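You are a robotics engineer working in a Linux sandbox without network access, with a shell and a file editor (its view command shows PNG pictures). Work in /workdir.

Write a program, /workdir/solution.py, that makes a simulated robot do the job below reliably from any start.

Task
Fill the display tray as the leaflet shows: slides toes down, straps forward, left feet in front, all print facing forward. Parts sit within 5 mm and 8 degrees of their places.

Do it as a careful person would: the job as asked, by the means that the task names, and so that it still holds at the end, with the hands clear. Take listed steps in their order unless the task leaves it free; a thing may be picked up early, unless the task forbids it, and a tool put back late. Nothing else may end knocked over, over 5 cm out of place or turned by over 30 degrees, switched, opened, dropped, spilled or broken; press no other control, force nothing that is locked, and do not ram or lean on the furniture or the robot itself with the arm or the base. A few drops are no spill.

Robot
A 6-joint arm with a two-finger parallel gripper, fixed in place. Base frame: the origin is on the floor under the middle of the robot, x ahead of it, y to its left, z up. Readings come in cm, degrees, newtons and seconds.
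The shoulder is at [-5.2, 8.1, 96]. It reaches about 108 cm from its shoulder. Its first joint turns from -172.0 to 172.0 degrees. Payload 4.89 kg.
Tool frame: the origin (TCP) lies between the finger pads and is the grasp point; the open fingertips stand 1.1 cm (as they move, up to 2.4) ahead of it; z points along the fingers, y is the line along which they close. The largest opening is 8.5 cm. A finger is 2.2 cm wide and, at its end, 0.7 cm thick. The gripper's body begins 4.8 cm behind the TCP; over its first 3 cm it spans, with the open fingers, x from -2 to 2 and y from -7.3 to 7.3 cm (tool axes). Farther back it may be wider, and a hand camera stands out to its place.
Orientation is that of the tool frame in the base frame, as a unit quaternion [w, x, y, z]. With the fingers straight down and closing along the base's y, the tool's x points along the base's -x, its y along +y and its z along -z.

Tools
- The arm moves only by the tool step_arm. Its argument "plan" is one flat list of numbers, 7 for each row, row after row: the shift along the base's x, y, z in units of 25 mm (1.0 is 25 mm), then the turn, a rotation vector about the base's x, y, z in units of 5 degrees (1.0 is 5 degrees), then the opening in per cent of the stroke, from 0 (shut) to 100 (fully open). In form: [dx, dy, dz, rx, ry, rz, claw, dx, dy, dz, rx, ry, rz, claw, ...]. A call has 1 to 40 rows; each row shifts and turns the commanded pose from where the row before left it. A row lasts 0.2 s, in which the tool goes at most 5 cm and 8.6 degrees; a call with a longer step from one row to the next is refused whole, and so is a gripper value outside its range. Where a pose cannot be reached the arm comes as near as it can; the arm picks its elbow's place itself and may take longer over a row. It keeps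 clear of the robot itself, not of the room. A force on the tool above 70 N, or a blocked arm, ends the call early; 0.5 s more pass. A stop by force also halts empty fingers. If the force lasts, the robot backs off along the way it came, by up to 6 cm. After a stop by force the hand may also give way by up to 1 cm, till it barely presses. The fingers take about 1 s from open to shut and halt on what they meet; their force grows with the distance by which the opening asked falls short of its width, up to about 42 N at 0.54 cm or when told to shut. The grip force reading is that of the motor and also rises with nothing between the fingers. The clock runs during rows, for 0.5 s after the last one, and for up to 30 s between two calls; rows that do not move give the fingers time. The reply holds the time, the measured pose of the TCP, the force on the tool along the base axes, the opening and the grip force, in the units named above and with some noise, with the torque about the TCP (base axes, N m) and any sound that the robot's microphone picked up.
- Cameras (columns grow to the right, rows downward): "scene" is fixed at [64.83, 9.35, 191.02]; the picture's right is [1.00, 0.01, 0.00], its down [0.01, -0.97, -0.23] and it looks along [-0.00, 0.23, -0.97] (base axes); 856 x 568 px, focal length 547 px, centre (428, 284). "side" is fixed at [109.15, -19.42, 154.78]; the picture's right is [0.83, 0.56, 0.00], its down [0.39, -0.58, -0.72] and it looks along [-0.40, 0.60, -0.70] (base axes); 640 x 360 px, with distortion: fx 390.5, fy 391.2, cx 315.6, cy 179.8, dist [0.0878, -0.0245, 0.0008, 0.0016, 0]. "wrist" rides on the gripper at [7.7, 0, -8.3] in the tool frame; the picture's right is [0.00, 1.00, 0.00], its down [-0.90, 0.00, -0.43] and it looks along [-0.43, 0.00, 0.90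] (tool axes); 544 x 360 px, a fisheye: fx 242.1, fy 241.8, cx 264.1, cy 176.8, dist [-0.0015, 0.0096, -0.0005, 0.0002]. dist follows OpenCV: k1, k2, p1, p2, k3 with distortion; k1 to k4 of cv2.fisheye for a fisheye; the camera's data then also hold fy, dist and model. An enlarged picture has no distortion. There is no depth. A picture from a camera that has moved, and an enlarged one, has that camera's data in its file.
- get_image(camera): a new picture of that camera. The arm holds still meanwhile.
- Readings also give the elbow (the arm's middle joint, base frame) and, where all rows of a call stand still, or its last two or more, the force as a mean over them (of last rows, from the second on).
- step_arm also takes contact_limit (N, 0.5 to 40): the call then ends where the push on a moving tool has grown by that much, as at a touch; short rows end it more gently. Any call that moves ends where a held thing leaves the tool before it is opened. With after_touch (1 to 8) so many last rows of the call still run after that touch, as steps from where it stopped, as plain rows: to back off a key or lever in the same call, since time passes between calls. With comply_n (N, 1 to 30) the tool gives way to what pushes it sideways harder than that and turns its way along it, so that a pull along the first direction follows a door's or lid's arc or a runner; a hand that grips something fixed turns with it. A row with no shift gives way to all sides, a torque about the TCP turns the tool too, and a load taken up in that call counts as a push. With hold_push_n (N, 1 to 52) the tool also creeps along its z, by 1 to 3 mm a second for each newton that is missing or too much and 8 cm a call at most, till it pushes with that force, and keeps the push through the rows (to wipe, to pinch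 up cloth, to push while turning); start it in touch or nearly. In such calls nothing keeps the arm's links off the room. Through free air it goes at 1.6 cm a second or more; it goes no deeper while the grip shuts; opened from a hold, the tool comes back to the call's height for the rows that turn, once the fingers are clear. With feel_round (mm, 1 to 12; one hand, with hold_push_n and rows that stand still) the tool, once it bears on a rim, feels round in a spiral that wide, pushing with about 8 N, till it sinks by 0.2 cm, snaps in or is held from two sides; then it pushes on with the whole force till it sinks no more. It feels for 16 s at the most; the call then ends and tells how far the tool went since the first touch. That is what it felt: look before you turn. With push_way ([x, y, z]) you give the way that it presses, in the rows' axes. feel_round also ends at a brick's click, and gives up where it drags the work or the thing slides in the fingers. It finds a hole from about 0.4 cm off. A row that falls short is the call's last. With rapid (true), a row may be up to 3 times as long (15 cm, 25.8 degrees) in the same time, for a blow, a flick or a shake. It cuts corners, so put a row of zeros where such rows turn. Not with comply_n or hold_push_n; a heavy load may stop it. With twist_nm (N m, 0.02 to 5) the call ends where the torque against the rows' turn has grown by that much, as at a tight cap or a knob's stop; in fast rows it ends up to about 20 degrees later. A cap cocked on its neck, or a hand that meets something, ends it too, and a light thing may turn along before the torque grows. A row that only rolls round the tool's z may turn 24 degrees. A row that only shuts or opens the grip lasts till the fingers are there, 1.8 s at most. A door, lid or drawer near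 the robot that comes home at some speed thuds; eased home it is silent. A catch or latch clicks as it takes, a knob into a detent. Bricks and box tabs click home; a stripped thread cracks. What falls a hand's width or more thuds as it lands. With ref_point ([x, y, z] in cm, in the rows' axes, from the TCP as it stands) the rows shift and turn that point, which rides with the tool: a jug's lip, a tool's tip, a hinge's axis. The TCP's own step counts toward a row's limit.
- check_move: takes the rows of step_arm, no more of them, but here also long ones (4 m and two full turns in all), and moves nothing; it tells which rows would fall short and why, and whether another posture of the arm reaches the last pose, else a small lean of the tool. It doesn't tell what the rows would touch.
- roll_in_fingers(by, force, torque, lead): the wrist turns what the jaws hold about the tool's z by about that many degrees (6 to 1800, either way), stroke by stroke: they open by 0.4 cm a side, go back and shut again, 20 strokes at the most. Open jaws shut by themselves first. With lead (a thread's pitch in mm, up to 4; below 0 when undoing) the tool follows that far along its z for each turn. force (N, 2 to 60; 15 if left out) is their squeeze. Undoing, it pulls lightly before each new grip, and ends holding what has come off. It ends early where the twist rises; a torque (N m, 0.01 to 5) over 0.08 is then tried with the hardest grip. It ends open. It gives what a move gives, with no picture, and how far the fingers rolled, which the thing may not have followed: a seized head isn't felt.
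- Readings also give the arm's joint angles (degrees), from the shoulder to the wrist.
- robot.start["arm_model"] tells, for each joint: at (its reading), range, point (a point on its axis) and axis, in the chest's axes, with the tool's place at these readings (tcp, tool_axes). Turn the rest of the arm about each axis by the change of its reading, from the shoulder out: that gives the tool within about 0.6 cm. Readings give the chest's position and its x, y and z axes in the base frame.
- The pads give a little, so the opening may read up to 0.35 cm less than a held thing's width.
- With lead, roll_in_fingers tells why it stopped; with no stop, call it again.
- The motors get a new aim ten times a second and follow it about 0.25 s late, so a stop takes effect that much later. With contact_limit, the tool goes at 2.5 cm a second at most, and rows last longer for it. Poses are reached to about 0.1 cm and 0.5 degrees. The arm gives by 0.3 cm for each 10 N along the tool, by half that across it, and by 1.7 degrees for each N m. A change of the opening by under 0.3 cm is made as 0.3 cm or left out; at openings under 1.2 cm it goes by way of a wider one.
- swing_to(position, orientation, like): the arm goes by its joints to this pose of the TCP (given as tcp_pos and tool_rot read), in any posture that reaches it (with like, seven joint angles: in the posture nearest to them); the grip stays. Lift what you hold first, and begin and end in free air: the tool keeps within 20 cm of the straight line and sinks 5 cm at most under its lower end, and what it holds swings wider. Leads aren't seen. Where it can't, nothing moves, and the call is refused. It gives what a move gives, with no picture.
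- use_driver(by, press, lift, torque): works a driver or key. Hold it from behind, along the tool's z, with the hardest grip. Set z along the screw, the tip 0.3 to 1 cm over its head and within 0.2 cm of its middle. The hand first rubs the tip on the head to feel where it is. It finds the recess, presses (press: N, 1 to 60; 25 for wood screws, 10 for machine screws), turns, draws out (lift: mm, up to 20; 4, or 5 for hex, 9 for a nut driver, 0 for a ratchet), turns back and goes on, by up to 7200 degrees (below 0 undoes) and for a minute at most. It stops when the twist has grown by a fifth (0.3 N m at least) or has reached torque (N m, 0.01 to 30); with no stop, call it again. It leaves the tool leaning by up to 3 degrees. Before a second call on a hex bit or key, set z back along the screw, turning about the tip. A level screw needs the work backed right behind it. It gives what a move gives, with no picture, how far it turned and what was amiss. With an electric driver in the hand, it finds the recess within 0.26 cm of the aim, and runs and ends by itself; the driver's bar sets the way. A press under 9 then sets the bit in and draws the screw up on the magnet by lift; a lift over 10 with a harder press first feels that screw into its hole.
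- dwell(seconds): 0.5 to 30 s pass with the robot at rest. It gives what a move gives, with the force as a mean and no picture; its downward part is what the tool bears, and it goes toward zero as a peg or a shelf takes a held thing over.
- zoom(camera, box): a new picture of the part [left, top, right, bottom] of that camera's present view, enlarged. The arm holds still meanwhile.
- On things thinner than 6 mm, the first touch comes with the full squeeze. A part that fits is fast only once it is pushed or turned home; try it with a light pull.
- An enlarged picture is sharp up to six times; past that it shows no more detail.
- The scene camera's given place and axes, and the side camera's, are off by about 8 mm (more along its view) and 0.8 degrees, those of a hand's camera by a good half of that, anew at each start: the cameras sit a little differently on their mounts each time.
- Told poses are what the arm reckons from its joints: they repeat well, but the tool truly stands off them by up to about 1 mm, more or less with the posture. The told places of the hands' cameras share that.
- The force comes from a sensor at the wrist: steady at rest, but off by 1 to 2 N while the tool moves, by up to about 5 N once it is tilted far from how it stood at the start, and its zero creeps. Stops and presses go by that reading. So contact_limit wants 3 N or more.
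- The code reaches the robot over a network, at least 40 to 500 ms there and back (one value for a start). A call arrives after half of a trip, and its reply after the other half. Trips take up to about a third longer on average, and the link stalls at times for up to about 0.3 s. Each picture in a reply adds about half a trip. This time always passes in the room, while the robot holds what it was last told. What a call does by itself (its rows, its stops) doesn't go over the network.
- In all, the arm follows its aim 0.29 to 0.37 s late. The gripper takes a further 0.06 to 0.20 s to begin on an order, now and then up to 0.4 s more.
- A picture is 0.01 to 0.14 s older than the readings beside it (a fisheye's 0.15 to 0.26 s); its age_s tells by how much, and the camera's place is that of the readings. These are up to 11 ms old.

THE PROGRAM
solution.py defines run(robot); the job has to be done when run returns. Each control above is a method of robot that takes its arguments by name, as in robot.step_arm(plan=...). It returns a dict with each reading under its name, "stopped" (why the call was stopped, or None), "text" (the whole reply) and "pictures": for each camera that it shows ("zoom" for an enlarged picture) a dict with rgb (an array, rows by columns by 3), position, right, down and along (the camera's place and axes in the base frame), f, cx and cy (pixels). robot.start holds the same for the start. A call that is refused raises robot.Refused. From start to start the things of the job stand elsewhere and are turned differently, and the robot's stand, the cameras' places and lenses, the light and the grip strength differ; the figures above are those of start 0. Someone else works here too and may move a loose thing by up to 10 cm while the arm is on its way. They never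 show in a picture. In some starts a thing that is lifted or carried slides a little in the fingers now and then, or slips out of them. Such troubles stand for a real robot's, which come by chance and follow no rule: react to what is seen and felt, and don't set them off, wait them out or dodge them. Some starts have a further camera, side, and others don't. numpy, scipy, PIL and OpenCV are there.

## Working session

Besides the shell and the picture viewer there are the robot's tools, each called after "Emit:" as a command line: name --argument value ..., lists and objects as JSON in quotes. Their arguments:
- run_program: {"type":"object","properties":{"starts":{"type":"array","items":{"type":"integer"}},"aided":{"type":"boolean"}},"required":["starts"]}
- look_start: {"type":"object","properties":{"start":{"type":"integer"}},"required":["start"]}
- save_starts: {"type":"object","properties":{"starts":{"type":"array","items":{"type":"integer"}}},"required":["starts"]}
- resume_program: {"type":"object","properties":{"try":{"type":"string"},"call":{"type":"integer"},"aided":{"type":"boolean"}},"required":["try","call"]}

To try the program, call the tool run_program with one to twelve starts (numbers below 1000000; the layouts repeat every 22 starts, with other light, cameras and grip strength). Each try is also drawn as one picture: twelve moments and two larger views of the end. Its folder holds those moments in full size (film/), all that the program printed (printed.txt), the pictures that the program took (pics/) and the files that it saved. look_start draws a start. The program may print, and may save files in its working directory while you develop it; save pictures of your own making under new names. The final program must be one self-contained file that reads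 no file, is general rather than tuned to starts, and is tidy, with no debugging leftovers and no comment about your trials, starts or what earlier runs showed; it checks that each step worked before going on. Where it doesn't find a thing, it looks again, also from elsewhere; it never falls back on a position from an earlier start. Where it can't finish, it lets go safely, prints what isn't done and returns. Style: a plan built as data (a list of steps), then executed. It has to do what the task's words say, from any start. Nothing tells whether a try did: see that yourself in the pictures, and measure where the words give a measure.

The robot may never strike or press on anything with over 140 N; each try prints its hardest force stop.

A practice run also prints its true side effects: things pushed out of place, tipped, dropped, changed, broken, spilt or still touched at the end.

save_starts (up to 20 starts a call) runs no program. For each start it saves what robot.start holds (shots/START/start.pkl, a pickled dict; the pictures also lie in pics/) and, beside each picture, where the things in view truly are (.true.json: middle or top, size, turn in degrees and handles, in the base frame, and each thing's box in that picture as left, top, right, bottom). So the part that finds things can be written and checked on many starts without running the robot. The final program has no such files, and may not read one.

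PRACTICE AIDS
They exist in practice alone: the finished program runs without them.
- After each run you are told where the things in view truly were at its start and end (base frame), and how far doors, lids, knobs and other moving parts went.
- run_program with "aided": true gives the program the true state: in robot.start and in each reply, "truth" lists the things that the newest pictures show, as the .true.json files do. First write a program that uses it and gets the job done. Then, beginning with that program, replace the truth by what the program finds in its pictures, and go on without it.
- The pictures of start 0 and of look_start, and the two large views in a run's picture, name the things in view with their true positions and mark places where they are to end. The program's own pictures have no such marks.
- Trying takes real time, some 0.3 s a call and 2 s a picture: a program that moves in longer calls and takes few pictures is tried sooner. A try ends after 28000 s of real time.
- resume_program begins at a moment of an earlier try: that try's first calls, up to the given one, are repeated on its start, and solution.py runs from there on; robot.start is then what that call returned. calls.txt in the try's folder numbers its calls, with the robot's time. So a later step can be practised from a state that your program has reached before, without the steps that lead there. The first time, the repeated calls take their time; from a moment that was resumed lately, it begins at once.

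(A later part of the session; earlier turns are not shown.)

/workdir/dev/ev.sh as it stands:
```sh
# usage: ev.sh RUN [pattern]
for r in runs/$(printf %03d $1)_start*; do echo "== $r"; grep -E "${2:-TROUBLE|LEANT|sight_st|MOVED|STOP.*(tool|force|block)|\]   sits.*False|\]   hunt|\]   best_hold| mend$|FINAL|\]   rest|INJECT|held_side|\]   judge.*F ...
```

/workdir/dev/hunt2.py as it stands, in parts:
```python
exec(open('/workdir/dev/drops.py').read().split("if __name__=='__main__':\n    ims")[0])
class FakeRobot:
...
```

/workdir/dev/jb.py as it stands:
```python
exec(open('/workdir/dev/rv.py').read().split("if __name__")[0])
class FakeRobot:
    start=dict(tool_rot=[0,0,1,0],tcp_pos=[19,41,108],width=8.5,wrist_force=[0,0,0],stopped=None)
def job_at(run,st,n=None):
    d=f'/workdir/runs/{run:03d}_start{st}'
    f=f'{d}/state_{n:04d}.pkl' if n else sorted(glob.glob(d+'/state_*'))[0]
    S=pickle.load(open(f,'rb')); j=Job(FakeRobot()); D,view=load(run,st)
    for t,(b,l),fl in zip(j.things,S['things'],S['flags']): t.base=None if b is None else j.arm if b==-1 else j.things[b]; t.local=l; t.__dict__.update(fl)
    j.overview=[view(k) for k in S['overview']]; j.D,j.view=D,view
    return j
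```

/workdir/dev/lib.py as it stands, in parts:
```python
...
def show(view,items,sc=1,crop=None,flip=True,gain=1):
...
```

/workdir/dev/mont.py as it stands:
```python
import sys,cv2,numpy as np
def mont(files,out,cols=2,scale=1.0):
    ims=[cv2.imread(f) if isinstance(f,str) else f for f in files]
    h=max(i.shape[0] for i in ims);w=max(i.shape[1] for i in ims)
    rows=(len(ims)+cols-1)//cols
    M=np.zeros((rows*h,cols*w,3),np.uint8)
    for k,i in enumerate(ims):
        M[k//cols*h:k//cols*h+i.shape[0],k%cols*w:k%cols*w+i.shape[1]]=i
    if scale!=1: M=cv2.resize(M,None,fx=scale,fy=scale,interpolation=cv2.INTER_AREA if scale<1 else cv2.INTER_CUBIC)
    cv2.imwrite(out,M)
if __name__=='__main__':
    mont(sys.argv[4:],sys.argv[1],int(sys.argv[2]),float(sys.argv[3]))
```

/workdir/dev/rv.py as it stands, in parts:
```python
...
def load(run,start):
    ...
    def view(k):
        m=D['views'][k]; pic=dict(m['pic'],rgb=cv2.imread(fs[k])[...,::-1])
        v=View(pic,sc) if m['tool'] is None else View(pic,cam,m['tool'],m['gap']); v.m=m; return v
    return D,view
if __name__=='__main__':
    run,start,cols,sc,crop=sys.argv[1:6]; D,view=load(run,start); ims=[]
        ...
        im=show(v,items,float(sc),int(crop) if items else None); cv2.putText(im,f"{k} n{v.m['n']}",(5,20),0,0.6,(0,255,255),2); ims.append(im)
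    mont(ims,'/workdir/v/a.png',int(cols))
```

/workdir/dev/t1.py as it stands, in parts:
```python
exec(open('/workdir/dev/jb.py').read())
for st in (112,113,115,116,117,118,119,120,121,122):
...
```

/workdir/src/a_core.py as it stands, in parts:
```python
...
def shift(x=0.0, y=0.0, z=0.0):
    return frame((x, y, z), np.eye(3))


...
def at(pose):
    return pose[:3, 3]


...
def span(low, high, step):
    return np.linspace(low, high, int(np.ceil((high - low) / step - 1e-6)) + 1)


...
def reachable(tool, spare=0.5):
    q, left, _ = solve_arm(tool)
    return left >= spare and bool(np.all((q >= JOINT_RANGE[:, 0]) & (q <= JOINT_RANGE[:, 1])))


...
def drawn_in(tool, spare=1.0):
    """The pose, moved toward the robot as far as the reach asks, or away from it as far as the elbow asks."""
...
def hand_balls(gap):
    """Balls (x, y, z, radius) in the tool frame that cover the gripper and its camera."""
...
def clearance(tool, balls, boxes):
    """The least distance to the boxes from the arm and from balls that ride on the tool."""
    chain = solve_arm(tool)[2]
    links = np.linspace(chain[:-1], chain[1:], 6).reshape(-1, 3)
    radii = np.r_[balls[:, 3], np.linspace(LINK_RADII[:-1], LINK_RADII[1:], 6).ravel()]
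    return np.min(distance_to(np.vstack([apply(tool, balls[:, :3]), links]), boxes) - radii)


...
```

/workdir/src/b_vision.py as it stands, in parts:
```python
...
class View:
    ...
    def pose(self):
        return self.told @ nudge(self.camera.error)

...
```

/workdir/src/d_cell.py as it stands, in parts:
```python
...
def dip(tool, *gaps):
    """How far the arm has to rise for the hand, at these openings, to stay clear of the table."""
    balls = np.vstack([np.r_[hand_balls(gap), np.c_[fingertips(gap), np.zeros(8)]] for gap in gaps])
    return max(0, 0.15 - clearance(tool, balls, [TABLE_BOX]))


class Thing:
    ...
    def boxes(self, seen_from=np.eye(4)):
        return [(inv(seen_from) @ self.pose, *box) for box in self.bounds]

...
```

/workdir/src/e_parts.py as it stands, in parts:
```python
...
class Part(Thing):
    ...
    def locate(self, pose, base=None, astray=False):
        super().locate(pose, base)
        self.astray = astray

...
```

```bash
cd /workdir; for s in 129 133 135 124 125 128 136; do echo "== $s"; grep -E "STEP|INJECT|TROUBLE|\]   hunt|\]   best_hold|held_side|MOVED disp|sits .*False|lower (stand)|sight_st| mend$" runs/033_start$s/log.txt | sed 's/advance<_ipart//; s/take<advance//; s/rescue<advance//; s/set_down<advance//' | grep -vE "not in the fingers|did not get through" | head -34 | cut -c1-128; done
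```

```text
== 129
[37 86s] STEP long divider
[48 110s] INJECT long divider at [  2.83 -12.43  12.95]
[57 127s]   sits  long divider False err [-0.07  0.03 11.35  0.   -0.03  0.1 ] true None []
[75 186s]   hunt  at [-0.1 -0.  11. ] tilt 3 true 3 err [ 0.02 -0.03 -0.05]
[75 186s]   best_hold  cost 0.03 gap 1.7 tip [-1.6  0.  -1.9] way [ 0.  0. -1.] world [ 0.01 -0.05 -1.  ] room 5.1
[79 216s]   held_side  0
[81 228s]   lower stand_down<set_down left 0.46 off [-0.03  0.01 -0.46 -0.39 -0.06 -0.01] F [-0.64 -0.4   9.04] w 0.29
[86 237s]   sight_standing  0.05 true [array([-0.03, -0.34])]
[106 277s] STEP left short divider
[117 303s] INJECT left short divider at [40.24 -6.16 12.97]
[144 377s]   hunt  at [42.1 -7.2  6.4] tilt 26 true 25 err [-0.01 -0.07 -0.08]
[144 377s]   best_hold  cost 0.26 gap 2.1 tip [-0.  -0.3 -1.8] way [ 0.   -0.31 -0.95] world [-0.08  0.11 -0.99] room 0.8
[152 418s] TROUBLE ('the fingers caught something else with it',) pick_up<rescue
[178 490s]   hunt  at [43.5 -7.3  6.9] tilt 20 true 19 err [ 0.02 -0.17 -0.09]
[178 490s]   best_hold  cost 0.07 gap 1.7 tip [ 3.5  0.  -1.9] way [ 0.  0. -1.] world [-0.2   0.28 -0.94] room 0.0
[186 533s] TROUBLE ('the fingers caught something else with it',) pick_up<rescue
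[212 604s]   hunt  at [43.4 -7.1  6.8] tilt 22 true 22 err [ 0.02 -0.06 -0.02]
[212 604s]   best_hold  cost 0.07 gap 1.7 tip [ 3.5  0.  -1.9] way [ 0.  0. -1.] world [-0.21  0.31 -0.93] room -0.1
[215 624s] TROUBLE ('the fingers met something on their way to it',) approach<rescue
[241 698s]   hunt  at [43.4 -7.2  6.9] tilt 23 true 22 err [ 0.    0.01 -0.07]
[241 698s]   best_hold  cost 0.26 gap 2.1 tip [-0.   0.3 -1.8] way [ 0.    0.31 -0.95] world [-0.37  0.54 -0.76] room -0.1
[244 724s] TROUBLE ('the fingers met something on their way to it',) approach<rescue
[270 797s]   hunt  at [43.4 -7.1  6.9] tilt 24 true 23 err [ 0.01  0.   -0.19]
[270 797s]   best_hold  cost 0.15 gap 1.7 tip [-3.9  0.  -1.8] way [-0.42  0.   -0.91] world [ 0.16  0.54 -0.83] room -0.3
[273 817s] TROUBLE ('the fingers met something on their way to it',) approach<rescue
[299 892s]   hunt  at [43.3 -7.1  6.8] tilt 24 true 24 err [-0.01  0.04 -0.08]
[299 892s]   best_hold  cost 0.15 gap 1.7 tip [-3.1  0.  -1.8] way [ 0.42  0.   -0.91] world [ 0.16  0.54 -0.83] room -0.1
[307 936s] TROUBLE ('the fingers caught something else with it',) pick_up<rescue
[333 1010s]   hunt  at [43.  -7.   7.2] tilt 23 true 25 err [-0.    0.17 -0.05]
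[333 1010s]   best_hold  cost 0.08 gap 1.7 tip [-0.4  0.  -1.8] way [-0.42  0.   -0.91] world [ 0.17  0.52 -0.84] room 0.3
[336 1036s] TROUBLE ('the fingers met something on their way to it',) approach<rescue
[362 1111s]   hunt  at [43.  -7.1  7.2] tilt 23 true 25 err [ 0.07 -0.15 -0.06]
[362 1111s]   best_hold  cost 0.26 gap 2.1 tip [-0.   0.3 -1.8] way [ 0.    0.31 -0.95] world [-0.34  0.56 -0.75] room 0.2
[370 1150s] TROUBLE ('the fingers caught something else with it',) pick_up<rescue
== 133
[37 88s] STEP long divider
[48 113s] INJECT long divider at [ -1.06 -11.46  12.95]
[57 131s] STEP left short divider
[71 165s] INJECT left short divider at [-6.78 -0.35 21.27]
[94 209s] TROUBLE ('it catches on its way in',) put<advance
[98 216s]   held_side  0
[100 227s]   lower stand_down<set_down left 2.47 off [ 0.06  0.03 -2.47  0.   -0.91 -0.16] F [ 0.   0.5 -0.2] w 0.3
[105 235s]   sight_standing  0.09 true [array([ 0.25, -0.26])]
[144 319s] TROUBLE ('it catches on its way in',) put<advance
[148 326s]   held_side  0
[150 338s]   lower stand_down<set_down left 0.48 off [ 0.01  0.05 -0.48  0.07 -0.07 -0.08] F [-0.67 -1.03  7.2 ] w 0.3
[155 347s]   sight_standing  0.37 true [array([0.12, 0.43])]
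[191 415s] TROUBLE ('it catches on its way in',) put<advance
[195 422s]   held_side  0
[197 434s]   lower stand_down<set_down left 0.51 off [-0.05  0.04 -0.51 -0.08 -0.16  0.04] F [-0.55 -1.13  8.88] w 0.3
[202 442s]   sight_standing  0.23 true [array([-0.15, -0.27])]
[241 513s] TROUBLE ('it catches on its way in',) put<advance
[245 520s]   held_side  0
[247 532s]   lower stand_down<set_down left 0.50 off [ 0.01  0.08 -0.5  -0.07 -0.16  0.39] F [-0.83 -0.41  8.91] w 0.3
[252 540s]   sight_standing  -0.10 true [array([-0.41,  0.25])]
[291 613s] TROUBLE ('it catches on its way in',) put<advance
[295 620s]   held_side  0
[297 632s]   lower stand_down<set_down left 0.47 off [-0.04  0.04 -0.47 -0.11 -0.13  0.04] F [-1.32 -1.32  8.22] w 0.3
[302 641s]   sight_standing  -0.52 true [array([-0.29, -0.25])]
[338 716s] TROUBLE ('it catches on its way in',) put<advance
[342 723s]   held_side  0
[344 735s]   lower stand_down<set_down left 0.51 off [ 0.03  0.01 -0.51 -0.11 -0.07  0.16] F [-0.4  0.   1. ] w 0.3
[349 743s]   sight_standing  0.16 true [array([ 0.22, -0.18])]
[385 818s] TROUBLE ('it catches on its way in',) put<advance
[389 825s]   held_side  0
[391 837s]   lower stand_down<set_down left 0.50 off [-0.02  0.03 -0.5  -0.14  0.04  0.41] F [ 0.09 -1.56  8.8 ] w 0.3
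[396 845s]   sight_standing  0.37 true [array([ 0.05, -0.16])]
[435 919s] TROUBLE ('it catches on its way in',) put<advance
[439 926s]   held_side  0
== 135
[37 78s] STEP long divider
[47 96s] INJECT long divider at [  2.81 -15.13  10.  ]
[85 161s] STEP left short divider
[96 185s] INJECT left short divider at [ 41.82 -11.02  12.94]
[119 241s]   hunt  at [21.8 -2.5  2.4] tilt 90 true 90 err [-0.09 -0.04 -0.1 ]
[119 241s]   best_hold  cost 0.78 gap 2.6 tip [-3.7  0.5 -7.6] way [0.82 0.57 0.  ] world [ 0.51  0.59 -0.63] room -0.4
[124 277s]   held_side  -90
[127 293s]   lower stand_down<set_down left 0.49 off [ 0.03  0.02 -0.49 -0.28 -0.74 -0.02] F [0.16 1.35 8.45] w 0.28
[132 302s]   sight_standing  0.43 true [array([ 0.44, -0.08])]
[135 310s]   held_side  0
[137 322s]   lower stand_down<set_down left 0.49 off [-0.38 -0.04 -0.32  0.09 -0.01  0.32] F [-0.9  -1.9   5.44] w 0.28
[142 332s]   sight_standing  0.33 true [array([ 0.09, -0.02])]
[168 394s]   hunt  at [47.6 -0.4  0.8] tilt 87 true 85 err [-0.06 -0.05  0.05]
[168 394s] TROUBLE ('the hand has no room to take it',) best_hold<rescue
[190 460s]   hunt  at [47.6 -0.4  0.8] tilt 87 true 85 err [0.05 0.03 0.07]
[190 460s] TROUBLE ('the hand has no room to take it',) best_hold<rescue
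[212 526s]   hunt  at [47.6 -0.4  0.8] tilt 87 true 85 err [-0.06 -0.02  0.06]
[212 526s] TROUBLE ('the hand has no room to take it',) best_hold<rescue
[234 590s]   hunt  at [47.6 -0.4  0.8] tilt 86 true 85 err [-0.06 -0.02  0.09]
[234 590s] TROUBLE ('the hand has no room to take it',) best_hold<rescue
[256 654s]   hunt  at [47.6 -0.4  0.8] tilt 86 true 85 err [-0.05 -0.04  0.06]
[256 654s] TROUBLE ('the hand has no room to take it',) best_hold<rescue
[278 718s]   hunt  at [47.6 -0.4  0.8] tilt 87 true 85 err [-0.06 -0.02  0.06]
[278 718s] TROUBLE ('the hand has no room to take it',) best_hold<rescue
[300 784s]   hunt  at [47.6 -0.4  0.8] tilt 87 true 85 err [-0.07 -0.04  0.06]
[300 784s] TROUBLE ('the hand has no room to take it',) best_hold<rescue
== 124
[37 82s] STEP long divider
[54 115s] INJECT long divider at [ 0.02 -0.38 21.36]
[73 155s]    MOVED display tray [ 56.4  62.4  79.6 -45.    0. ] from [ 58.2  64.6  79.6 -45.    0. ]
[73 155s] STEP left short divider
[84 178s] INJECT left short divider at [40.15  0.45 13.04]
[116 246s] STEP middle short divider
[127 273s] INJECT middle short divider at [43.83 -1.29 12.95]
[136 290s]   sits  middle short divider False err [-0.1   0.02 15.92 -0.26  0.06 -0.03] true None []
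[154 344s]   hunt  at [ 4.2 -0.8 10.8] tilt 93 true 92 err [-0.05  0.02  0.04]
[154 344s]   best_hold  cost 0.58 gap 2.6 tip [-0.3  0.5 -1.6] way [-0.35  0.57 -0.74] world [ 0.63 -0.54 -0.57] room 0.4
[157 369s] TROUBLE ('the fingers met something on their way to it',) approach<rescue
[165 384s]   sits  middle short divider False err [ -2.44   0.09   0.7  -89.83 -24.42  15.34] true [ 4.26 -0.9  10.2 ] (114, 90)
[183 437s]   hunt  at [ 4.3 -0.9 10.3] tilt 91 true 90 err [-0.01  0.13  0.06]
[183 437s]   best_hold  cost 1.10 gap 2.6 tip [ 3.8  0.5 -7.9] way [0.35 0.57 0.74] world [-0.56  0.58 -0.58] room -0.1
[186 462s] TROUBLE ('the fingers met something on their way to it',) approach<rescue
[194 481s]   sits  middle short divider False err [ -2.49  -0.03   0.37 -89.33 -18.92  18.86] true [ 4.25 -0.86 10.2 ] (114, 90)
[212 533s]   hunt  at [ 4.3 -0.9 10.3] tilt 90 true 90 err [-0.02 -0.12  0.05]
[212 533s]   best_hold  cost 0.58 gap 2.6 tip [ 0.3 -0.5 -1.6] way [ 0.35 -0.57 -0.74] world [ 0.57 -0.59 -0.58] room -0.0
[216 562s] TROUBLE ('the fingers met something on their way to it',) approach<rescue
[224 581s]   sits  middle short divider False err [  -2.43    0.03    0.45   24.25 -113.62 -114.46] true [ 4.39 -0.85 10.2 ] (11
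[242 633s]   hunt  at [ 4.5 -0.8 10.3] tilt 90 true 90 err [ 0.   -0.11  0.08]
[242 633s]   best_hold  cost 0.78 gap 2.6 tip [ 3.7 -0.5 -1.9] way [-0.82 -0.57 -0.  ] world [ 0.3   0.76 -0.57] room -0.3
[246 657s]   held_side  90
[248 668s]   lower stand_down<set_down left 1.30 off [ 0.06  0.02 -1.3  -0.06 -0.57 -0.  ] F [ 0.3 -1.1  0.4] w 0.27
[253 675s]   sight_standing  0.19 true [array([ 0.23, -0.05])]
[256 683s]   held_side  0
[258 694s]   lower stand_down<set_down left 0.49 off [ 0.3   0.04 -0.4  -0.13  0.27 -0.02] F [-0.78 -2.13  8.11] w 0.27
[263 704s]   sight_standing  0.33 true [array([ 0.01, -0.14])]
[302 765s] TROUBLE ('it catches on its way in',) put<advance
[306 772s]   held_side  0
[308 783s]   lower stand_down<set_down left 1.17 off [-0.05  0.01 -1.17 -0.04  0.12  0.05] F [-0.7 -1.2 -0.1] w 0.27
[313 790s]   sight_standing  -0.47 true [array([-0.57,  0.09])]
[352 851s] TROUBLE ('it catches on its way in',) put<advance
[356 858s]   held_side  0
== 125
[37 88s] STEP long divider
[54 123s] INJECT long divider at [-0.05 -0.35 21.26]
[73 170s]    MOVED display tray [ 59.8  58.5  79.6 -44.    0. ] from [ 65.1  62.   79.6 -44.    0. ]
[73 170s] STEP left short divider
[84 198s] INJECT left short divider at [36.78 -3.81 13.08]
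[93 214s]   sits  left short divider False err [-0.15  0.02 11.35 -0.14 -0.06  0.12] true None []
[111 270s]   hunt  at [-6.8  0.  12.2] tilt 31 true 31 err [ 0.1  -0.07 -0.08]
[111 270s]   best_hold  cost 0.08 gap 1.7 tip [ 0.4  0.  -1.8] way [ 0.42  0.   -0.91] world [-0.06 -0.09 -0.99] room 4.3
[115 298s]   held_side  0
[117 308s]   lower stand_down<set_down left 0.58 off [-0.3   0.02 -0.5   0.15 -0.29  0.13] F [ 0.72 -1.27  7.74] w 0.29
[122 317s]   sight_standing  0.56 true [array([ 0.11, -0.09])]
[145 365s] STEP middle short divider
[160 401s] INJECT middle short divider at [-0.01 -0.32 21.3 ]
[170 420s] STEP right short divider
[186 457s] INJECT right short divider at [ 6.82 -0.32 21.26]
== 128
[37 79s] STEP long divider
[48 98s] INJECT long divider at [ -0.62 -15.27  13.03]
[82 160s] STEP left short divider
[93 183s] INJECT left short divider at [ 39.17 -10.58  13.  ]
[102 197s] STEP middle short divider
[112 215s] INJECT middle short divider at [42.41 -9.01  9.99]
[141 273s] STEP right short divider
[158 304s] INJECT right short divider at [ 6.77 -0.31 21.23]
== 136
[37 88s] STEP long divider
[48 111s] INJECT long divider at [ 1.33 -9.48 13.  ]
[57 128s]   sits  long divider False err [ 0.78 -6.14 16.14 -0.08 -0.27 -0.18] true None []
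[86 188s] STEP left short divider
[97 214s] INJECT left short divider at [38.71 -0.45 13.03]
[129 286s] STEP middle short divider
[140 315s] INJECT middle short divider at [41.97 -1.69 12.98]
[149 331s]   sits  middle short divider False err [-0.06  0.01 11.42  0.19 -0.12  0.3 ] true None []
[167 388s]   hunt  at [-0.2  0.2 12.4] tilt 27 true 27 err [ 0.02 -0.01  0.03]
[167 388s]   best_hold  cost 0.08 gap 1.7 tip [-0.4  0.  -1.8] way [-0.42  0.   -0.91] world [ 0.01 -0.04 -1.  ] room 4.5
[171 414s]   held_side  0
[173 426s]   lower stand_down<set_down left 0.50 off [-0.19  0.06 -0.47 -0.16 -0.06 -0.06] F [-0.62 -1.3  10.28] w 0.28
[178 435s]   sight_standing  0.03 true [array([0.06, 0.08])]
[193 470s] STEP right short divider
[203 494s] INJECT right short divider at [45.15 -2.78 10.  ]
```

```bash
cd /workdir; for r in runs/01[6-9]_start* runs/02[25]_start* runs/032_start*; do if [ -f $r/log.txt ] && ! grep -q INJECT $r/log.txt; then awk -v R=$(basename $r) '/STEP/{s=$4" "$5" "$6} /grip seize|grip take|grip pinch|grip .* 0.0 ->/{if($0!~/note_loss/){g=substr($1,2); t=$2+0}} /held thing left/{printf "%s %s call+%d dt %d row %s\n",R, s, substr($1,2)-g, $2-t, $5} /SLIP/{printf "   slip %s %s call+%d dt %d %s\n",R,s,substr($1,2)-g,$2-t,substr($0,index($0,"] ")+8,110)}' $r/log.txt; fi; done | sed 's/_start/-/' | cut -c1-170 | head -60
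```

```text
016-15 pink left slide call+3 dt 4 row 8:
016-15 pink left slide call+3 dt 4 row arm
016-7 long divider  call+2 dt 4 row 7:
016-7 long divider  call+2 dt 4 row arm
   slip 017-4 middle short divider call+10 dt 20 P middle short divider [-2.51 -0.11  4.93 -0.36] [-2.75 -0.09  5.56 -0.41]
   slip 017-4 middle short divider call+11 dt 14 P middle short divider [-2.96 -0.04  5.34  2.73] [-3.58 -0.1   4.48 15.65]
   slip 017-4 middle short divider call+18 dt 25 P middle short divider [-3.58 -0.1   4.48 15.65] [-3.82 -0.08  4.14 19.98]
   slip 017-4 middle short divider call+24 dt 35 P middle short divider [-3.82 -0.08  4.14 19.98] [-3.91 -0.06  3.86 23.84]
   slip 017-8 orange left slide call+5 dt 13 P orange left slide [ 4.52 -0.03  5.06  0.95] [ 4.31 -0.1   5.03  1.14]
017-9 long divider  call+1 dt 2 row 6:
017-9 long divider  call+1 dt 2 row arm
017-9 long divider  call+6 dt 11 row 3:
   slip 017-9 long divider  call+9 dt 16 P long divider [ 4.43 -0.    4.66 -0.46] [ 4.48  0.02  6.55 22.88]
   slip 022-101 purple right slide call+4 dt 10 P purple right slide [ 4.35 -0.06  5.   -0.18] [ 4.24 -0.13  5.38  2.92]
022-101 orange right slide call+1 dt 1 row 5:
022-101 orange right slide call+1 dt 1 row arm
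   slip 022-101 orange right slide call+11 dt 24 P orange right slide [ 3.67 -0.2   6.   20.28] [ 3.23 -0.11  6.32 25.73]
   slip 022-101 pink left slide call+4 dt 9 P pink left slide [ 4.4   0.18  4.96 -0.11] [ 4.23 -0.04  5.66  4.92]
   slip 022-101 purple left slide call+18 dt 37 P purple left slide [ 2.76 -0.04  6.58 23.79] [ 2.52  0.04  6.76 26.87]
   slip 022-102 green right slide call+4 dt 9 P green right slide [ 4.39 -0.03  4.91 -0.  ] [ 4.18 -0.11  5.01  0.06]
   slip 022-102 pink left slide call+4 dt 8 P pink left slide [ 4.55  0.12  4.95 -0.36] [4.15 0.04 5.25 4.95]
   slip 022-102 orange left slide call+11 dt 25 P orange left slide [4.29 0.1  5.02 1.26] [ 4.12 -0.05  5.5   2.8 ]
022-102 star   call+90 dt 217 row 2:
022-102 star   call+1 dt 2 row 8:
022-102 star   call+1 dt 2 row arm
022-102 star   call+27 dt 71 row 1:
022-102 star   call+53 dt 141 row 2:
   slip 022-103 green right slide call+4 dt 11 P green right slide [ 4.52 -0.08  4.91 -0.17] [ 4.29 -0.09  4.93  1.27]
   slip 022-15 left short divider call+41 dt 57 P left short divider [-2.26 -0.    5.51  4.81] [-2.03  0.04  6.08  8.94]
   slip 022-15 left short divider call+3 dt 4 P left short divider [-2.03  0.04  6.08  8.94] [-1.32  0.04  4.96 -0.09]
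022-4 long divider  call+1 dt 2 row 5:
   slip 022-4 green right slide call+4 dt 10 P green right slide [ 4.36 -0.06  5.04 -0.11] [ 3.88 -0.13  5.45  3.14]
   slip 022-4 purple right slide call+4 dt 10 P purple right slide [4.43 0.06 5.02 0.84] [ 4.23 -0.06  5.17 -0.3 ]
   slip 022-4 orange right slide call+4 dt 10 P orange right slide [ 4.42  0.03  5.03 -0.18] [ 4.22 -0.18  5.15  1.14]
   slip 022-4 green left slide call+4 dt 10 P green left slide [ 4.46  0.19  5.03 -0.36] [4.26 0.07 5.02 0.87]
   slip 022-4 pink left slide call+4 dt 10 P pink left slide [ 4.48  0.17  4.96 -0.57] [4.2  0.04 4.96 1.23]
   slip 022-4 orange left slide call+4 dt 11 P orange left slide [4.42 0.28 4.99 0.94] [4.19 0.12 5.02 1.99]
022-9 orange left slide call+3 dt 7 row 18:
   slip 025-101 purple left slide call+4 dt 7 P purple left slide [ 4.33  0.02  5.01 -0.11] [4.15 0.11 5.26 3.07]
   slip 025-102 purple right slide call+4 dt 9 P purple right slide [ 4.44  0.02  5.06 -0.12] [ 4.19 -0.09  5.19  1.04]
   slip 025-102 pink left slide call+4 dt 9 P pink left slide [ 4.06  0.1   5.61 -0.3 ] [3.86 0.01 5.52 0.1 ]
   slip 025-107 green right slide call+4 dt 10 P green right slide [ 4.31 -0.07  4.95  0.  ] [4.22 0.   5.42 2.19]
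025-107 green left slide call+3 dt 5 row 9:
   slip 025-107 green left slide call+5 dt 13 P green left slide [4.41 0.14 4.97 0.  ] [4.23 0.17 5.39 5.01]
025-107 star   call+1 dt 2 row 5:
025-112 orange left slide call+3 dt 4 row 8:
025-15 orange left slide call+3 dt 7 row 23:
   slip 025-7 pink left slide call+4 dt 10 P pink left slide [ 4.2   0.01  4.85 -0.11] [4.12 0.1  5.23 2.63]
   slip 032-112 purple right slide call+4 dt 10 P purple right slide [ 4.39 -0.14  4.91  0.  ] [ 4.15 -0.04  5.55  3.2 ]
   slip 032-112 pink right slide call+4 dt 11 P pink right slide [ 4.55 -0.05  5.02 -0.05] [ 4.17 -0.1   5.53  4.97]
   slip 032-112 pink left slide call+4 dt 9 P pink left slide [ 4.51  0.17  4.99 -0.11] [4.31 0.06 5.35 3.91]
   slip 032-112 orange left slide call+5 dt 11 P orange left slide [ 4.35 -0.07  4.95  0.82] [4.01 0.05 5.65 6.71]
032-115 middle short divider call+1 dt 2 row 6:
   slip 032-115 pink right slide call+4 dt 12 P pink right slide [ 4.47 -0.14  4.99 -0.11] [ 4.23 -0.    5.65  4.71]
032-117 long divider  call+2 dt 4 row 8:
032-119 orange left slide call+3 dt 5 row 11:
   slip 032-119 orange left slide call+5 dt 12 P orange left slide [ 4.39  0.09  5.04 -0.06] [4.05 0.1  5.33 5.88]
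   slip 032-120 pink right slide call+4 dt 11 P pink right slide [ 4.37 -0.03  4.96 -0.1 ] [ 4.15 -0.11  5.01  0.77]
   slip 032-120 orange left slide call+4 dt 11 P orange left slide [4.5  0.13 4.96 0.48] [4.25 0.07 4.98 2.1 ]
032-122 right short divider call+2 dt 3 row 5:
```

```bash
cd /workdir; awk '/^\[(13[5-9]|14[0-9]) /' runs/033_start135/log.txt | cut -c1-150; awk '/^\[(26[3-9]|27[0-9]|28[0-9]|31[3-9]|32[0-5]|36[0-9]|37[0-9]) /' runs/033_start124/log.txt | grep -vE "track" | cut -c1-130; grep -h "sits .*long divider True" runs/03[23]*/log.txt | sed 's/.*err//' | cut -c1-80 | tail -16
```

```text
[135 310s]   held_side set_down<advance 0
[137 322s]    STOP row  touch [0.4, -1.5, -1.2] w 0.28
[137 322s]   lower stand_down<set_down left 0.49 off [-0.38 -0.04 -0.32  0.09 -0.01  0.32] F [-0.9  -1.9   5.44] w 0.28
[138 324s]   grip set_down<advance 1.3 -> 1.28
[140 329s]   grip set_down<advance 2.5 -> 2.48
[142 332s]   sight_standing set_down<advance 0.33 true [array([ 0.09, -0.02])]
[144 337s]   grip seize<seize 0.0 -> 0.28
[145 339s]    STOP row  4: the held thing left the tool; the commanded pose is now the me [0.3, 0.3, -0.4] w 0.0
[145 339s] TROUBLE ('it is not in the fingers',) follow<go
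[146 340s] TROUBLE ('it is not in the fingers',) follow<grip
[147 341s]   grip note_loss<recover 1.5 -> 1.48
[263 704s]   sight_standing set_down<advance 0.33 true [array([ 0.01, -0.14])]
[265 710s]   grip seize<seize 0.0 -> 0.27
[268 717s]    held short divide centre err [-0.6   0.03 -0.47] tilt err 4
[268 717s]   fit align<feed [93] [-0.   -0.04  0.   -0.    0.   -0.02] 0.95
[273 725s]    STOP row  touch [0.7, -0.6, 1.4] w 0.27
[273 725s]   lower feed<put left 9.90 off [-0.13 -0.03 -9.9   0.11  0.24  0.34] F [ 0.7 -0.6  1.4] w 0.27
[275 727s]    held short divide centre err [-0.57  0.04 -0.52] tilt err 5
[275 727s]   fit align<feed [94] [-0.   -0.02  0.   -0.    0.01 -0.04] 1.0
[280 735s]    STOP row  touch [0.9, -1.3, 0.6] w 0.27
[280 735s]   lower feed<put left 9.87 off [ 0.05  0.05 -9.87  0.06  0.36 -0.03] F [ 0.9 -1.3  0.6] w 0.27
[282 736s]    held short divide centre err [-0.54  0.02 -0.52] tilt err 5
[282 736s]   fit align<feed [95] [-0.   -0.01  0.   -0.    0.01 -0.02] 1.0
[287 744s]    STOP row  touch [0.1, -0.5, 0.5] w 0.27
[287 744s]   lower feed<put left 9.95 off [ 0.05 -0.   -9.95  0.18 -0.21  0.03] F [ 0.1 -0.5  0.5] w 0.27
[289 746s]    held short divide centre err [-0.57  0.12 -0.52] tilt err 4
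[289 746s]   fit align<feed [96] [-0.   -0.    0.   -0.    0.01 -0.03] 1.0
[313 790s]   sight_standing set_down<advance -0.47 true [array([-0.57,  0.09])]
[315 796s]   grip seize<seize 0.0 -> 0.27
[318 803s]    held short divide centre err [-0.45  0.03 -0.67] tilt err 6
[318 803s]   fit align<feed [100] [-0.   -0.06  0.   -0.    0.01  0.01] 1.0
[323 811s]    STOP row  touch [0.2, -1.2, 0.0] w 0.27
[323 811s]   lower feed<put left 9.94 off [ 0.06 -0.02 -9.94  0.22 -0.03 -0.12] F [ 0.2 -1.2  0. ] w 0.27
[325 813s]    held short divide centre err [-0.38  0.08 -0.64] tilt err 6
[325 813s]   fit align<feed [101] [-0.    0.01  0.    0.    0.01 -0.06] 1.0
[361 872s]   grip set_down<advance 2.5 -> 2.5
[363 875s]   sight_standing set_down<advance -0.39 true [array([-0.8 , -0.27])]
[365 880s]   grip seize<seize 0.0 -> 0.27
[368 888s]    held short divide centre err [-0.33 -0.   -0.13] tilt err 0
[368 888s]   fit align<feed [107] [-0.   -0.03  0.    0.    0.   -0.01] 1.0
[373 900s]   lower feed<put left 0.21 off [ 0.05 -0.04 -0.21 -0.26  0.02  0.07] F [ 0.7  -1.51  2.06] w 0.27
[374 902s]   grip let_go<put 1.8 -> 1.79
[377 906s]    truth display tray [ 56.4  62.6  79.6 -43.    0. ] from [ 56.6  62.9  79.6 -43.    0. ]
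[377 906s]    truth long divider [ 56.1  62.3  79.1 -43.    0. ] from [ 56.4  62.6  79.2 -43.    1. ]
[379 910s]   fit measure<judge [108, 109] [-0.07  0.02  0.07 -0.7  -0.35 -0.36] 0.93
[379 910s]   sits advance<_ipart middle short divider True err [-0.07  0.02  0.07 -0.7  -0.35 -0.36] true [-0.04 -0.41  5.1 ] (0, 
[379 910s] STEP right short divider
[379 910s] PLANNED 8
 [ 0.01  0.02 -0.03 -0.67  0.04  0.  ] true [-0.06 -0.27  5.1 ] (1, 0)
 [-0.01  0.04 -0.02 -0.91  0.17 -0.  ] true [-0.11 -0.27  5.1 ] (0, 0)
 [-0.02 -0.    0.   -1.03  0.22 -0.05] true [-0.04 -0.33  5.1 ] (1, 0)
 [-0.03 -0.01  0.04 -0.59 -0.32  0.07] true [-0.04 -0.42  5.1 ] (-1, 0)
 [-0.02 -0.01  0.09  1.6  -0.03 -0.06] true [-0.04 -0.34  5.1 ] (0, 0)
 [-0.    0.06 -0.05  0.74  0.17  0.13] true [ 0.03 -0.33  5.1 ] (1, 0)
 [-0.01  0.01 -0.01 -0.67  0.12 -0.14] true [ 0.06 -0.29  5.1 ] (0, 0)
 [ 0.02 -0.    0.04  1.54 -0.04 -0.12] true [ 0.01 -0.3   5.1 ] (0, 0)
 [ 0.03 -0.06  0.03 -0.1  -0.13  0.07] true [ 0.06 -0.33  5.1 ] (0, 0)
 [-0.05  0.02  0.02 -2.26  0.06  0.03] true [-0.04 -0.41  5.1 ] (0, 0)
 [ 0.   -0.03  0.1  -1.35 -0.25 -0.07] true [ 0.07 -0.32  5.1 ] (-1, 0)
 [-0.02 -0.01 -0.02 -0.4   0.12  0.01] true [-0.02 -0.35  5.1 ] (1, 0)
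 [-0.03  0.01 -0.01 -0.21  0.1  -0.13] true [-0.01 -0.33  5.1 ] (180, 0)
 [-0.02 -0.04 -0.24 -0.92 -0.27 -0.05] true [ 0.04 -1.23  5.1 ] (-1, 12)
 [-0.06 -0.03  0.03 -0.85  0.09  0.17] true [-0.03 -0.42  5.1 ] (1, 0)
 [ 0.02  0.03 -0.03  0.7  -0.    0.03] true [ 0.05 -0.37  5.1 ] (0, 0)
```

```bash
cd /workdir; cat > dev/hv.py <<'E'
# usage: hv.py RUN START:N[:k] ...  -> the close views of the hunt that ended at call N
exec(open('/workdir/dev/rv.py').read().split("if __name__")[0])
ims=[]
for a in sys.argv[2:]:
    st,n,*ks=a.split(':'); D,view=load(sys.argv[1],st)
    f=[f for f in D['fits'] if f['n']==int(n) and 'hunt' in f['who']][0]
    for k in ks or (0,1,3):
        im=show(view(f['views'][int(k)]),[],0.62); cv2.putText(im,a,(5,18),0,0.55,(0,255,255),2); ims.append(im)
mont(ims,'/workdir/v/a.png',3)
E
python3 dev/hv.py 33 129:178 135:168 124:183
```

```text
(no output)
```

View /workdir/v/a.png

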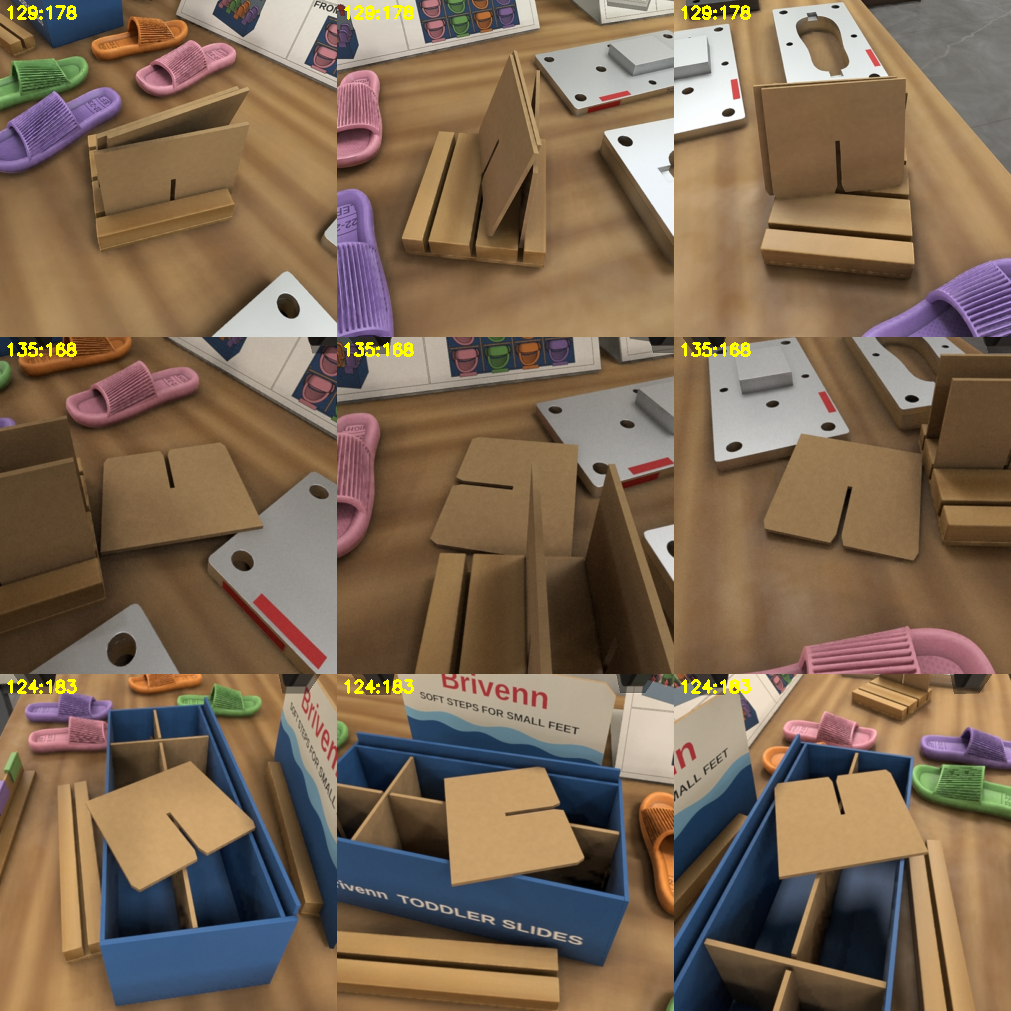

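```bash
cd /workdir; cat > dev/bh.py <<'E'
# usage: bh.py RUN START N name -> best holds by side for the hunt that ended at call N
exec(open('/workdir/dev/jb.py').read())
def case(run,st,n,name):
    ns=sorted(int(f[-8:-4]) for f in glob.glob(f'/workdir/runs/{run:03d}_start{st}/state_*'))
    j=job_at(run,st,max(k for k in ns if k<=n)); p=j.parts[name]
    F=[f for f in j.D['fits'] if f['n']==n and 'hunt' in f['who']]
    p.locate(max(F[-9:],key=lambda f:f['share'])['pose'],astray=True); return j,p
if __name__=='__main__':
    j,p=case(int(sys.argv[1]),sys.argv[2],int(sys.argv[3]),sys.argv[4]); rows={}
    names=lambda t:getattr(t,'name',type(t).__name__+str(j.things.index(t)))
    for h in p.holds:
        tool=p.pose@h.pose
        key=tuple(np.round(h.pose[:3,2],1))
        if tool[2,2]>-.25: continue
        if not reachable(tool): r=(-9,'reach')
        elif dip(tool,h.gap,h.width)>p.sag: r=(-8,'table')
        else:
            way=[tool @ shift(z=-back) for back in (0, 2.5, 5)] + [shift(z=4) @ tool @ shift(z=-5)]
            c=[(clearance(w,hand_balls(g),t.boxes()),names(t),k) for k,(w,g) in enumerate([(drawn_in(w,.5),h.gap) for w in way]+[(tool,g) for g in span(h.width,h.gap,.8)]) for t in j.things if t.local is not None and t is not p]
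            r=min(c)
        if key not in rows or r[0]>rows[key][0][0]: rows[key]=(r,at(h.pose@shift(z=2.4)).round(1),round(h.cost,2),tool[:3,2].round(2))
    for k,v in sorted(rows.items(),key=lambda kv:-kv[1][0][0])[:14]: print(np.array(k),round(v[0][0],2),v[0][1:],*v[1:])
E
python3 dev/bh.py 33 129 144 "left short divider"; echo; python3 dev/bh.py 33 124 183 "middle short divider" | head -8
```

```text
[ 0.7 -0.6 -0.3] -0.05 ('Thing5', 6) [-3.8 -0.5 -7.9] 0.87 [ 0.82  0.15 -0.56]
[ 0.  -0.3 -1. ] -0.07 ('middle short divider', 4) [-3.5 -0.3 -1.8] 0.33 [-0.08  0.11 -0.99]
[ 0.7 -0.3 -0.7] -0.16 ('Thing5', 0) [-3.8 -0.3 -8.2] 0.69 [ 0.54  0.41 -0.74]
[ 0.  -0.6 -0.8] -0.19 ('middle short divider', 4) [ 3.5 -0.5 -1.7] 0.57 [ 0.1  -0.12 -0.99]
[ 0.4 -0.3 -0.9] -0.21 ('middle short divider', 4) [ 0.3 -0.3 -1.7] 0.34 [ 0.27  0.32 -0.91]
[-0.4 -0.3 -0.9] -0.21 ('middle short divider', 4) [-0.3 -0.3 -1.7] 0.34 [-0.38 -0.16 -0.91]
[ 0.  0. -1.] -0.28 ('middle short divider', 4) [-3.5  0.  -1.9] 0.07 [-0.25  0.36 -0.9 ]
[ 0.7  0.  -0.7] -0.33 ('Thing5', 0) [-3.8  0.  -8.2] 0.43 [ 0.39  0.67 -0.63]
[ 0.3 -0.6 -0.7] -0.37 ('middle short divider', 4) [ 3.8 -0.5 -1.6] 0.65 [ 0.4   0.05 -0.92]
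[-0.3 -0.6 -0.7] -0.37 ('middle short divider', 4) [ 3.2 -0.5 -1.6] 0.65 [-0.16 -0.36 -0.92]
[-0.7 -0.3 -0.7] -0.38 ('middle short divider', 4) [-4.1 -0.3 -1.6] 0.48 [-0.55 -0.38 -0.74]
[ 0.4  0.  -0.9] -0.4 ('middle short divider', 4) [-3.1  0.  -1.8] 0.15 [ 0.11  0.57 -0.81]
[-0.4  0.  -0.9] -0.4 ('middle short divider', 4) [-3.9  0.  -1.8] 0.15 [-0.57  0.07 -0.82]
[ 0.9 -0.3 -0.4] -0.42 ('middle short divider', 4) [-3.7 -0.3 -2.2] 0.62 [ 0.76  0.43 -0.49]

[-0.3 -0.6  0.7] -0.07 ('Tray0', 0) [-3.8 -0.5 -7.9] 1.1 [-0.56  0.58 -0.58]
[ 0.3 -0.6 -0.7] -0.16 ('long divider', 0) [ 0.3 -0.5 -1.6] 0.58 [ 0.58 -0.59 -0.56]
[-0.7 -0.6 -0.3] -0.43 ('Tray0', 4) [ 3.8 -0.5 -2.2] 0.87 [ 0.6   0.57 -0.57]
[-0.6 -0.6 -0.6] -0.46 ('Tray0', 6) [ 3.9 -0.5 -2.4] 0.93 [ 0.75  0.33 -0.57]
[-0.7 -0.6  0.3] -0.49 ('Tray0', 4) [ 3.8 -0.5 -1.6] 0.87 [-0.05  0.81 -0.58]
[-0.7 -0.3 -0.7] -0.49 ('Tray0', 0) [ 3.8 -0.3 -2.5] 0.69 [ 0.87  0.39 -0.3 ]
[-0.9 -0.3 -0.4] -0.5 ('Tray0', 0) [ 3.7 -0.3 -2.2] 0.62 [ 0.69  0.66 -0.31]
[-0.8 -0.6 -0. ] -0.5 ('Tray0', 6) [ 3.7 -0.5 -1.9] 0.78 [ 0.3   0.76 -0.58]
```

```bash
cd /workdir; cat > solution.py <<'E'
def run(robot):
    def w(tag):
        r=robot.step_arm(plan=[0,0,0,0,0,0,G]*3); print(tag,r.get('mean force'),r['moment'],r['width'])
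        r=robot.dwell(seconds=1.5); print('  dwell',r.get('mean force'),r['wrist_force'],r['moment'])
    G=20; w('open'); w('open')
    G=0; robot.step_arm(plan=[0,0,0,0,0,0,G]*2); w('shut')
    for k in range(3):
        robot.step_arm(plan=[0,0,.2,0,0,0,G]*4); w('up')
E
sed -n 80,85p runs/033_start123/calls.txt
```

```text
80 188.3 s zoom
81 209.4 s step_arm
82 213.0 s step_arm
83 214.5 s step_arm
84 217.5 s step_arm
85 224.7 s step_arm
```

Emit:
resume_program --try "033_start123" --call 82

```text
start 123: the program ran to its end; ended at 241 s after 16 calls; force stops 0; side effects: show long is still touched; picture: runs/034_start123/film.png
truly, at the start (base frame, cm): display tray middle [56.4, 57.2, 79.6], turned -48.0 degrees; long divider middle [47.3, 48.5, 79.2], turned -32.0 degrees; short divider middle [74.7, 21.8, 79.2], turned 40.0 degrees; short divider middle [77.0, 19.2, 79.2], turned 40.0 degrees; short divider middle [79.2, 16.5, 79.2], turned 40.0 degrees; pink left-foot toddler slide middle [32.5, 60.5, 76.4], turned -49.0 degrees; pink right-foot toddler slide middle [85.6, 38.8, 76.4], turned 124.0 degrees; pink size clip middle [41.4, 41.8, 77.1], turned -50.0 degrees; green left-foot toddler slide middle [61.6, 33.2, 76.4], turned -56.0 degrees; green right-foot toddler slide middle [40.1, 77.0, 76.4], turned -45.0 degrees; green size clip middle [34.4, 50.3, 77.1], turned -50.0 degrees; orange left-foot toddler slide middle [33.7, 85.8, 76.4], turned 144.0 degrees; orange right-foot toddler slide middle [73.3, 46.2, 76.4], turned -41.0 degrees; orange size clip middle [44.9, 37.6, 77.1], turned -50.0 degrees; purple left-foot toddler slide middle [66.5, 24.9, 76.4], turned 137.0 degrees; purple right-foot toddler slide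 middle [26.7, 66.5, 76.4], turned -47.0 degrees
truly, at the end (base frame, cm): display tray middle [55.1, 55.9, 80.8], turned -48.0 degrees; long divider middle [55.9, 57.0, 92.2], turned -48.0 degrees; short divider middle [74.7, 21.8, 79.2], turned 40.0 degrees; short divider middle [77.0, 19.2, 79.2], turned 40.0 degrees; short divider middle [79.2, 16.5, 79.2], turned 40.0 degrees; pink left-foot toddler slide middle [32.5, 60.5, 76.4], turned -49.0 degrees; pink right-foot toddler slide middle [85.6, 38.8, 76.4], turned 124.0 degrees; pink size clip middle [41.4, 41.8, 77.1], turned -50.0 degrees; green left-foot toddler slide middle [61.6, 33.2, 76.4], turned -56.0 degrees; green right-foot toddler slide middle [40.1, 77.0, 76.4], turned -45.0 degrees; green size clip middle [34.4, 50.3, 77.1], turned -50.0 degrees; orange left-foot toddler slide middle [33.7, 85.8, 76.4], turned 144.0 degrees; orange right-foot toddler slide middle [73.3, 46.2, 76.4], turned -41.0 degrees; orange size clip middle [44.9, 37.6, 77.1], turned -50.0 degrees; purple left-foot toddler slide middle [66.5, 24.9, 76.4], turned 137.0 degrees; purple right-foot toddler slide middle [26.7, 66.5, 76.4], turned -47.0 degrees
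open [0.36, -0.13, 1.02] [0.07, 0.02, 0.03] 1.66
  dwell [0.36, -0.09, 1.05] [0.4, 0.0, 1.1] [0.05, 0.05, 0.02]
open [0.36, -0.09, 1.05] [0.07, 0.08, 0.02] 1.66
  dwell [0.38, -0.1, 1.06] [0.4, -0.2, 1.2] [0.06, 0.06, 0.02]
shut [-0.24, -0.19, 0.97] [0.07, -0.01, 0.01] 0.3
  dwell [-0.29, -0.3, 0.95] [-0.3, -0.4, 1.0] [0.1, 0.02, 0.03]
up [0.26, -0.15, -1.44] [0.05, 0.01, -0.01] 0.3
  dwell [0.25, -0.13, -1.45] [0.2, -0.1, -1.5] [0.03, 0.02, -0.01]
up [-0.26, -0.12, 0.15] [0.03, -0.03, 0.01] 0.3
  dwell [-0.24, -0.12, 0.14] [-0.2, -0.1, 0.1] [0.05, -0.05, 0.0]
up [0.23, -0.06, 0.25] [0.03, -0.01, -0.04] 0.3
  dwell [0.22, -0.06, 0.23] [0.2, -0.1, 0.2] [0.05, 0.02, -0.05]
```

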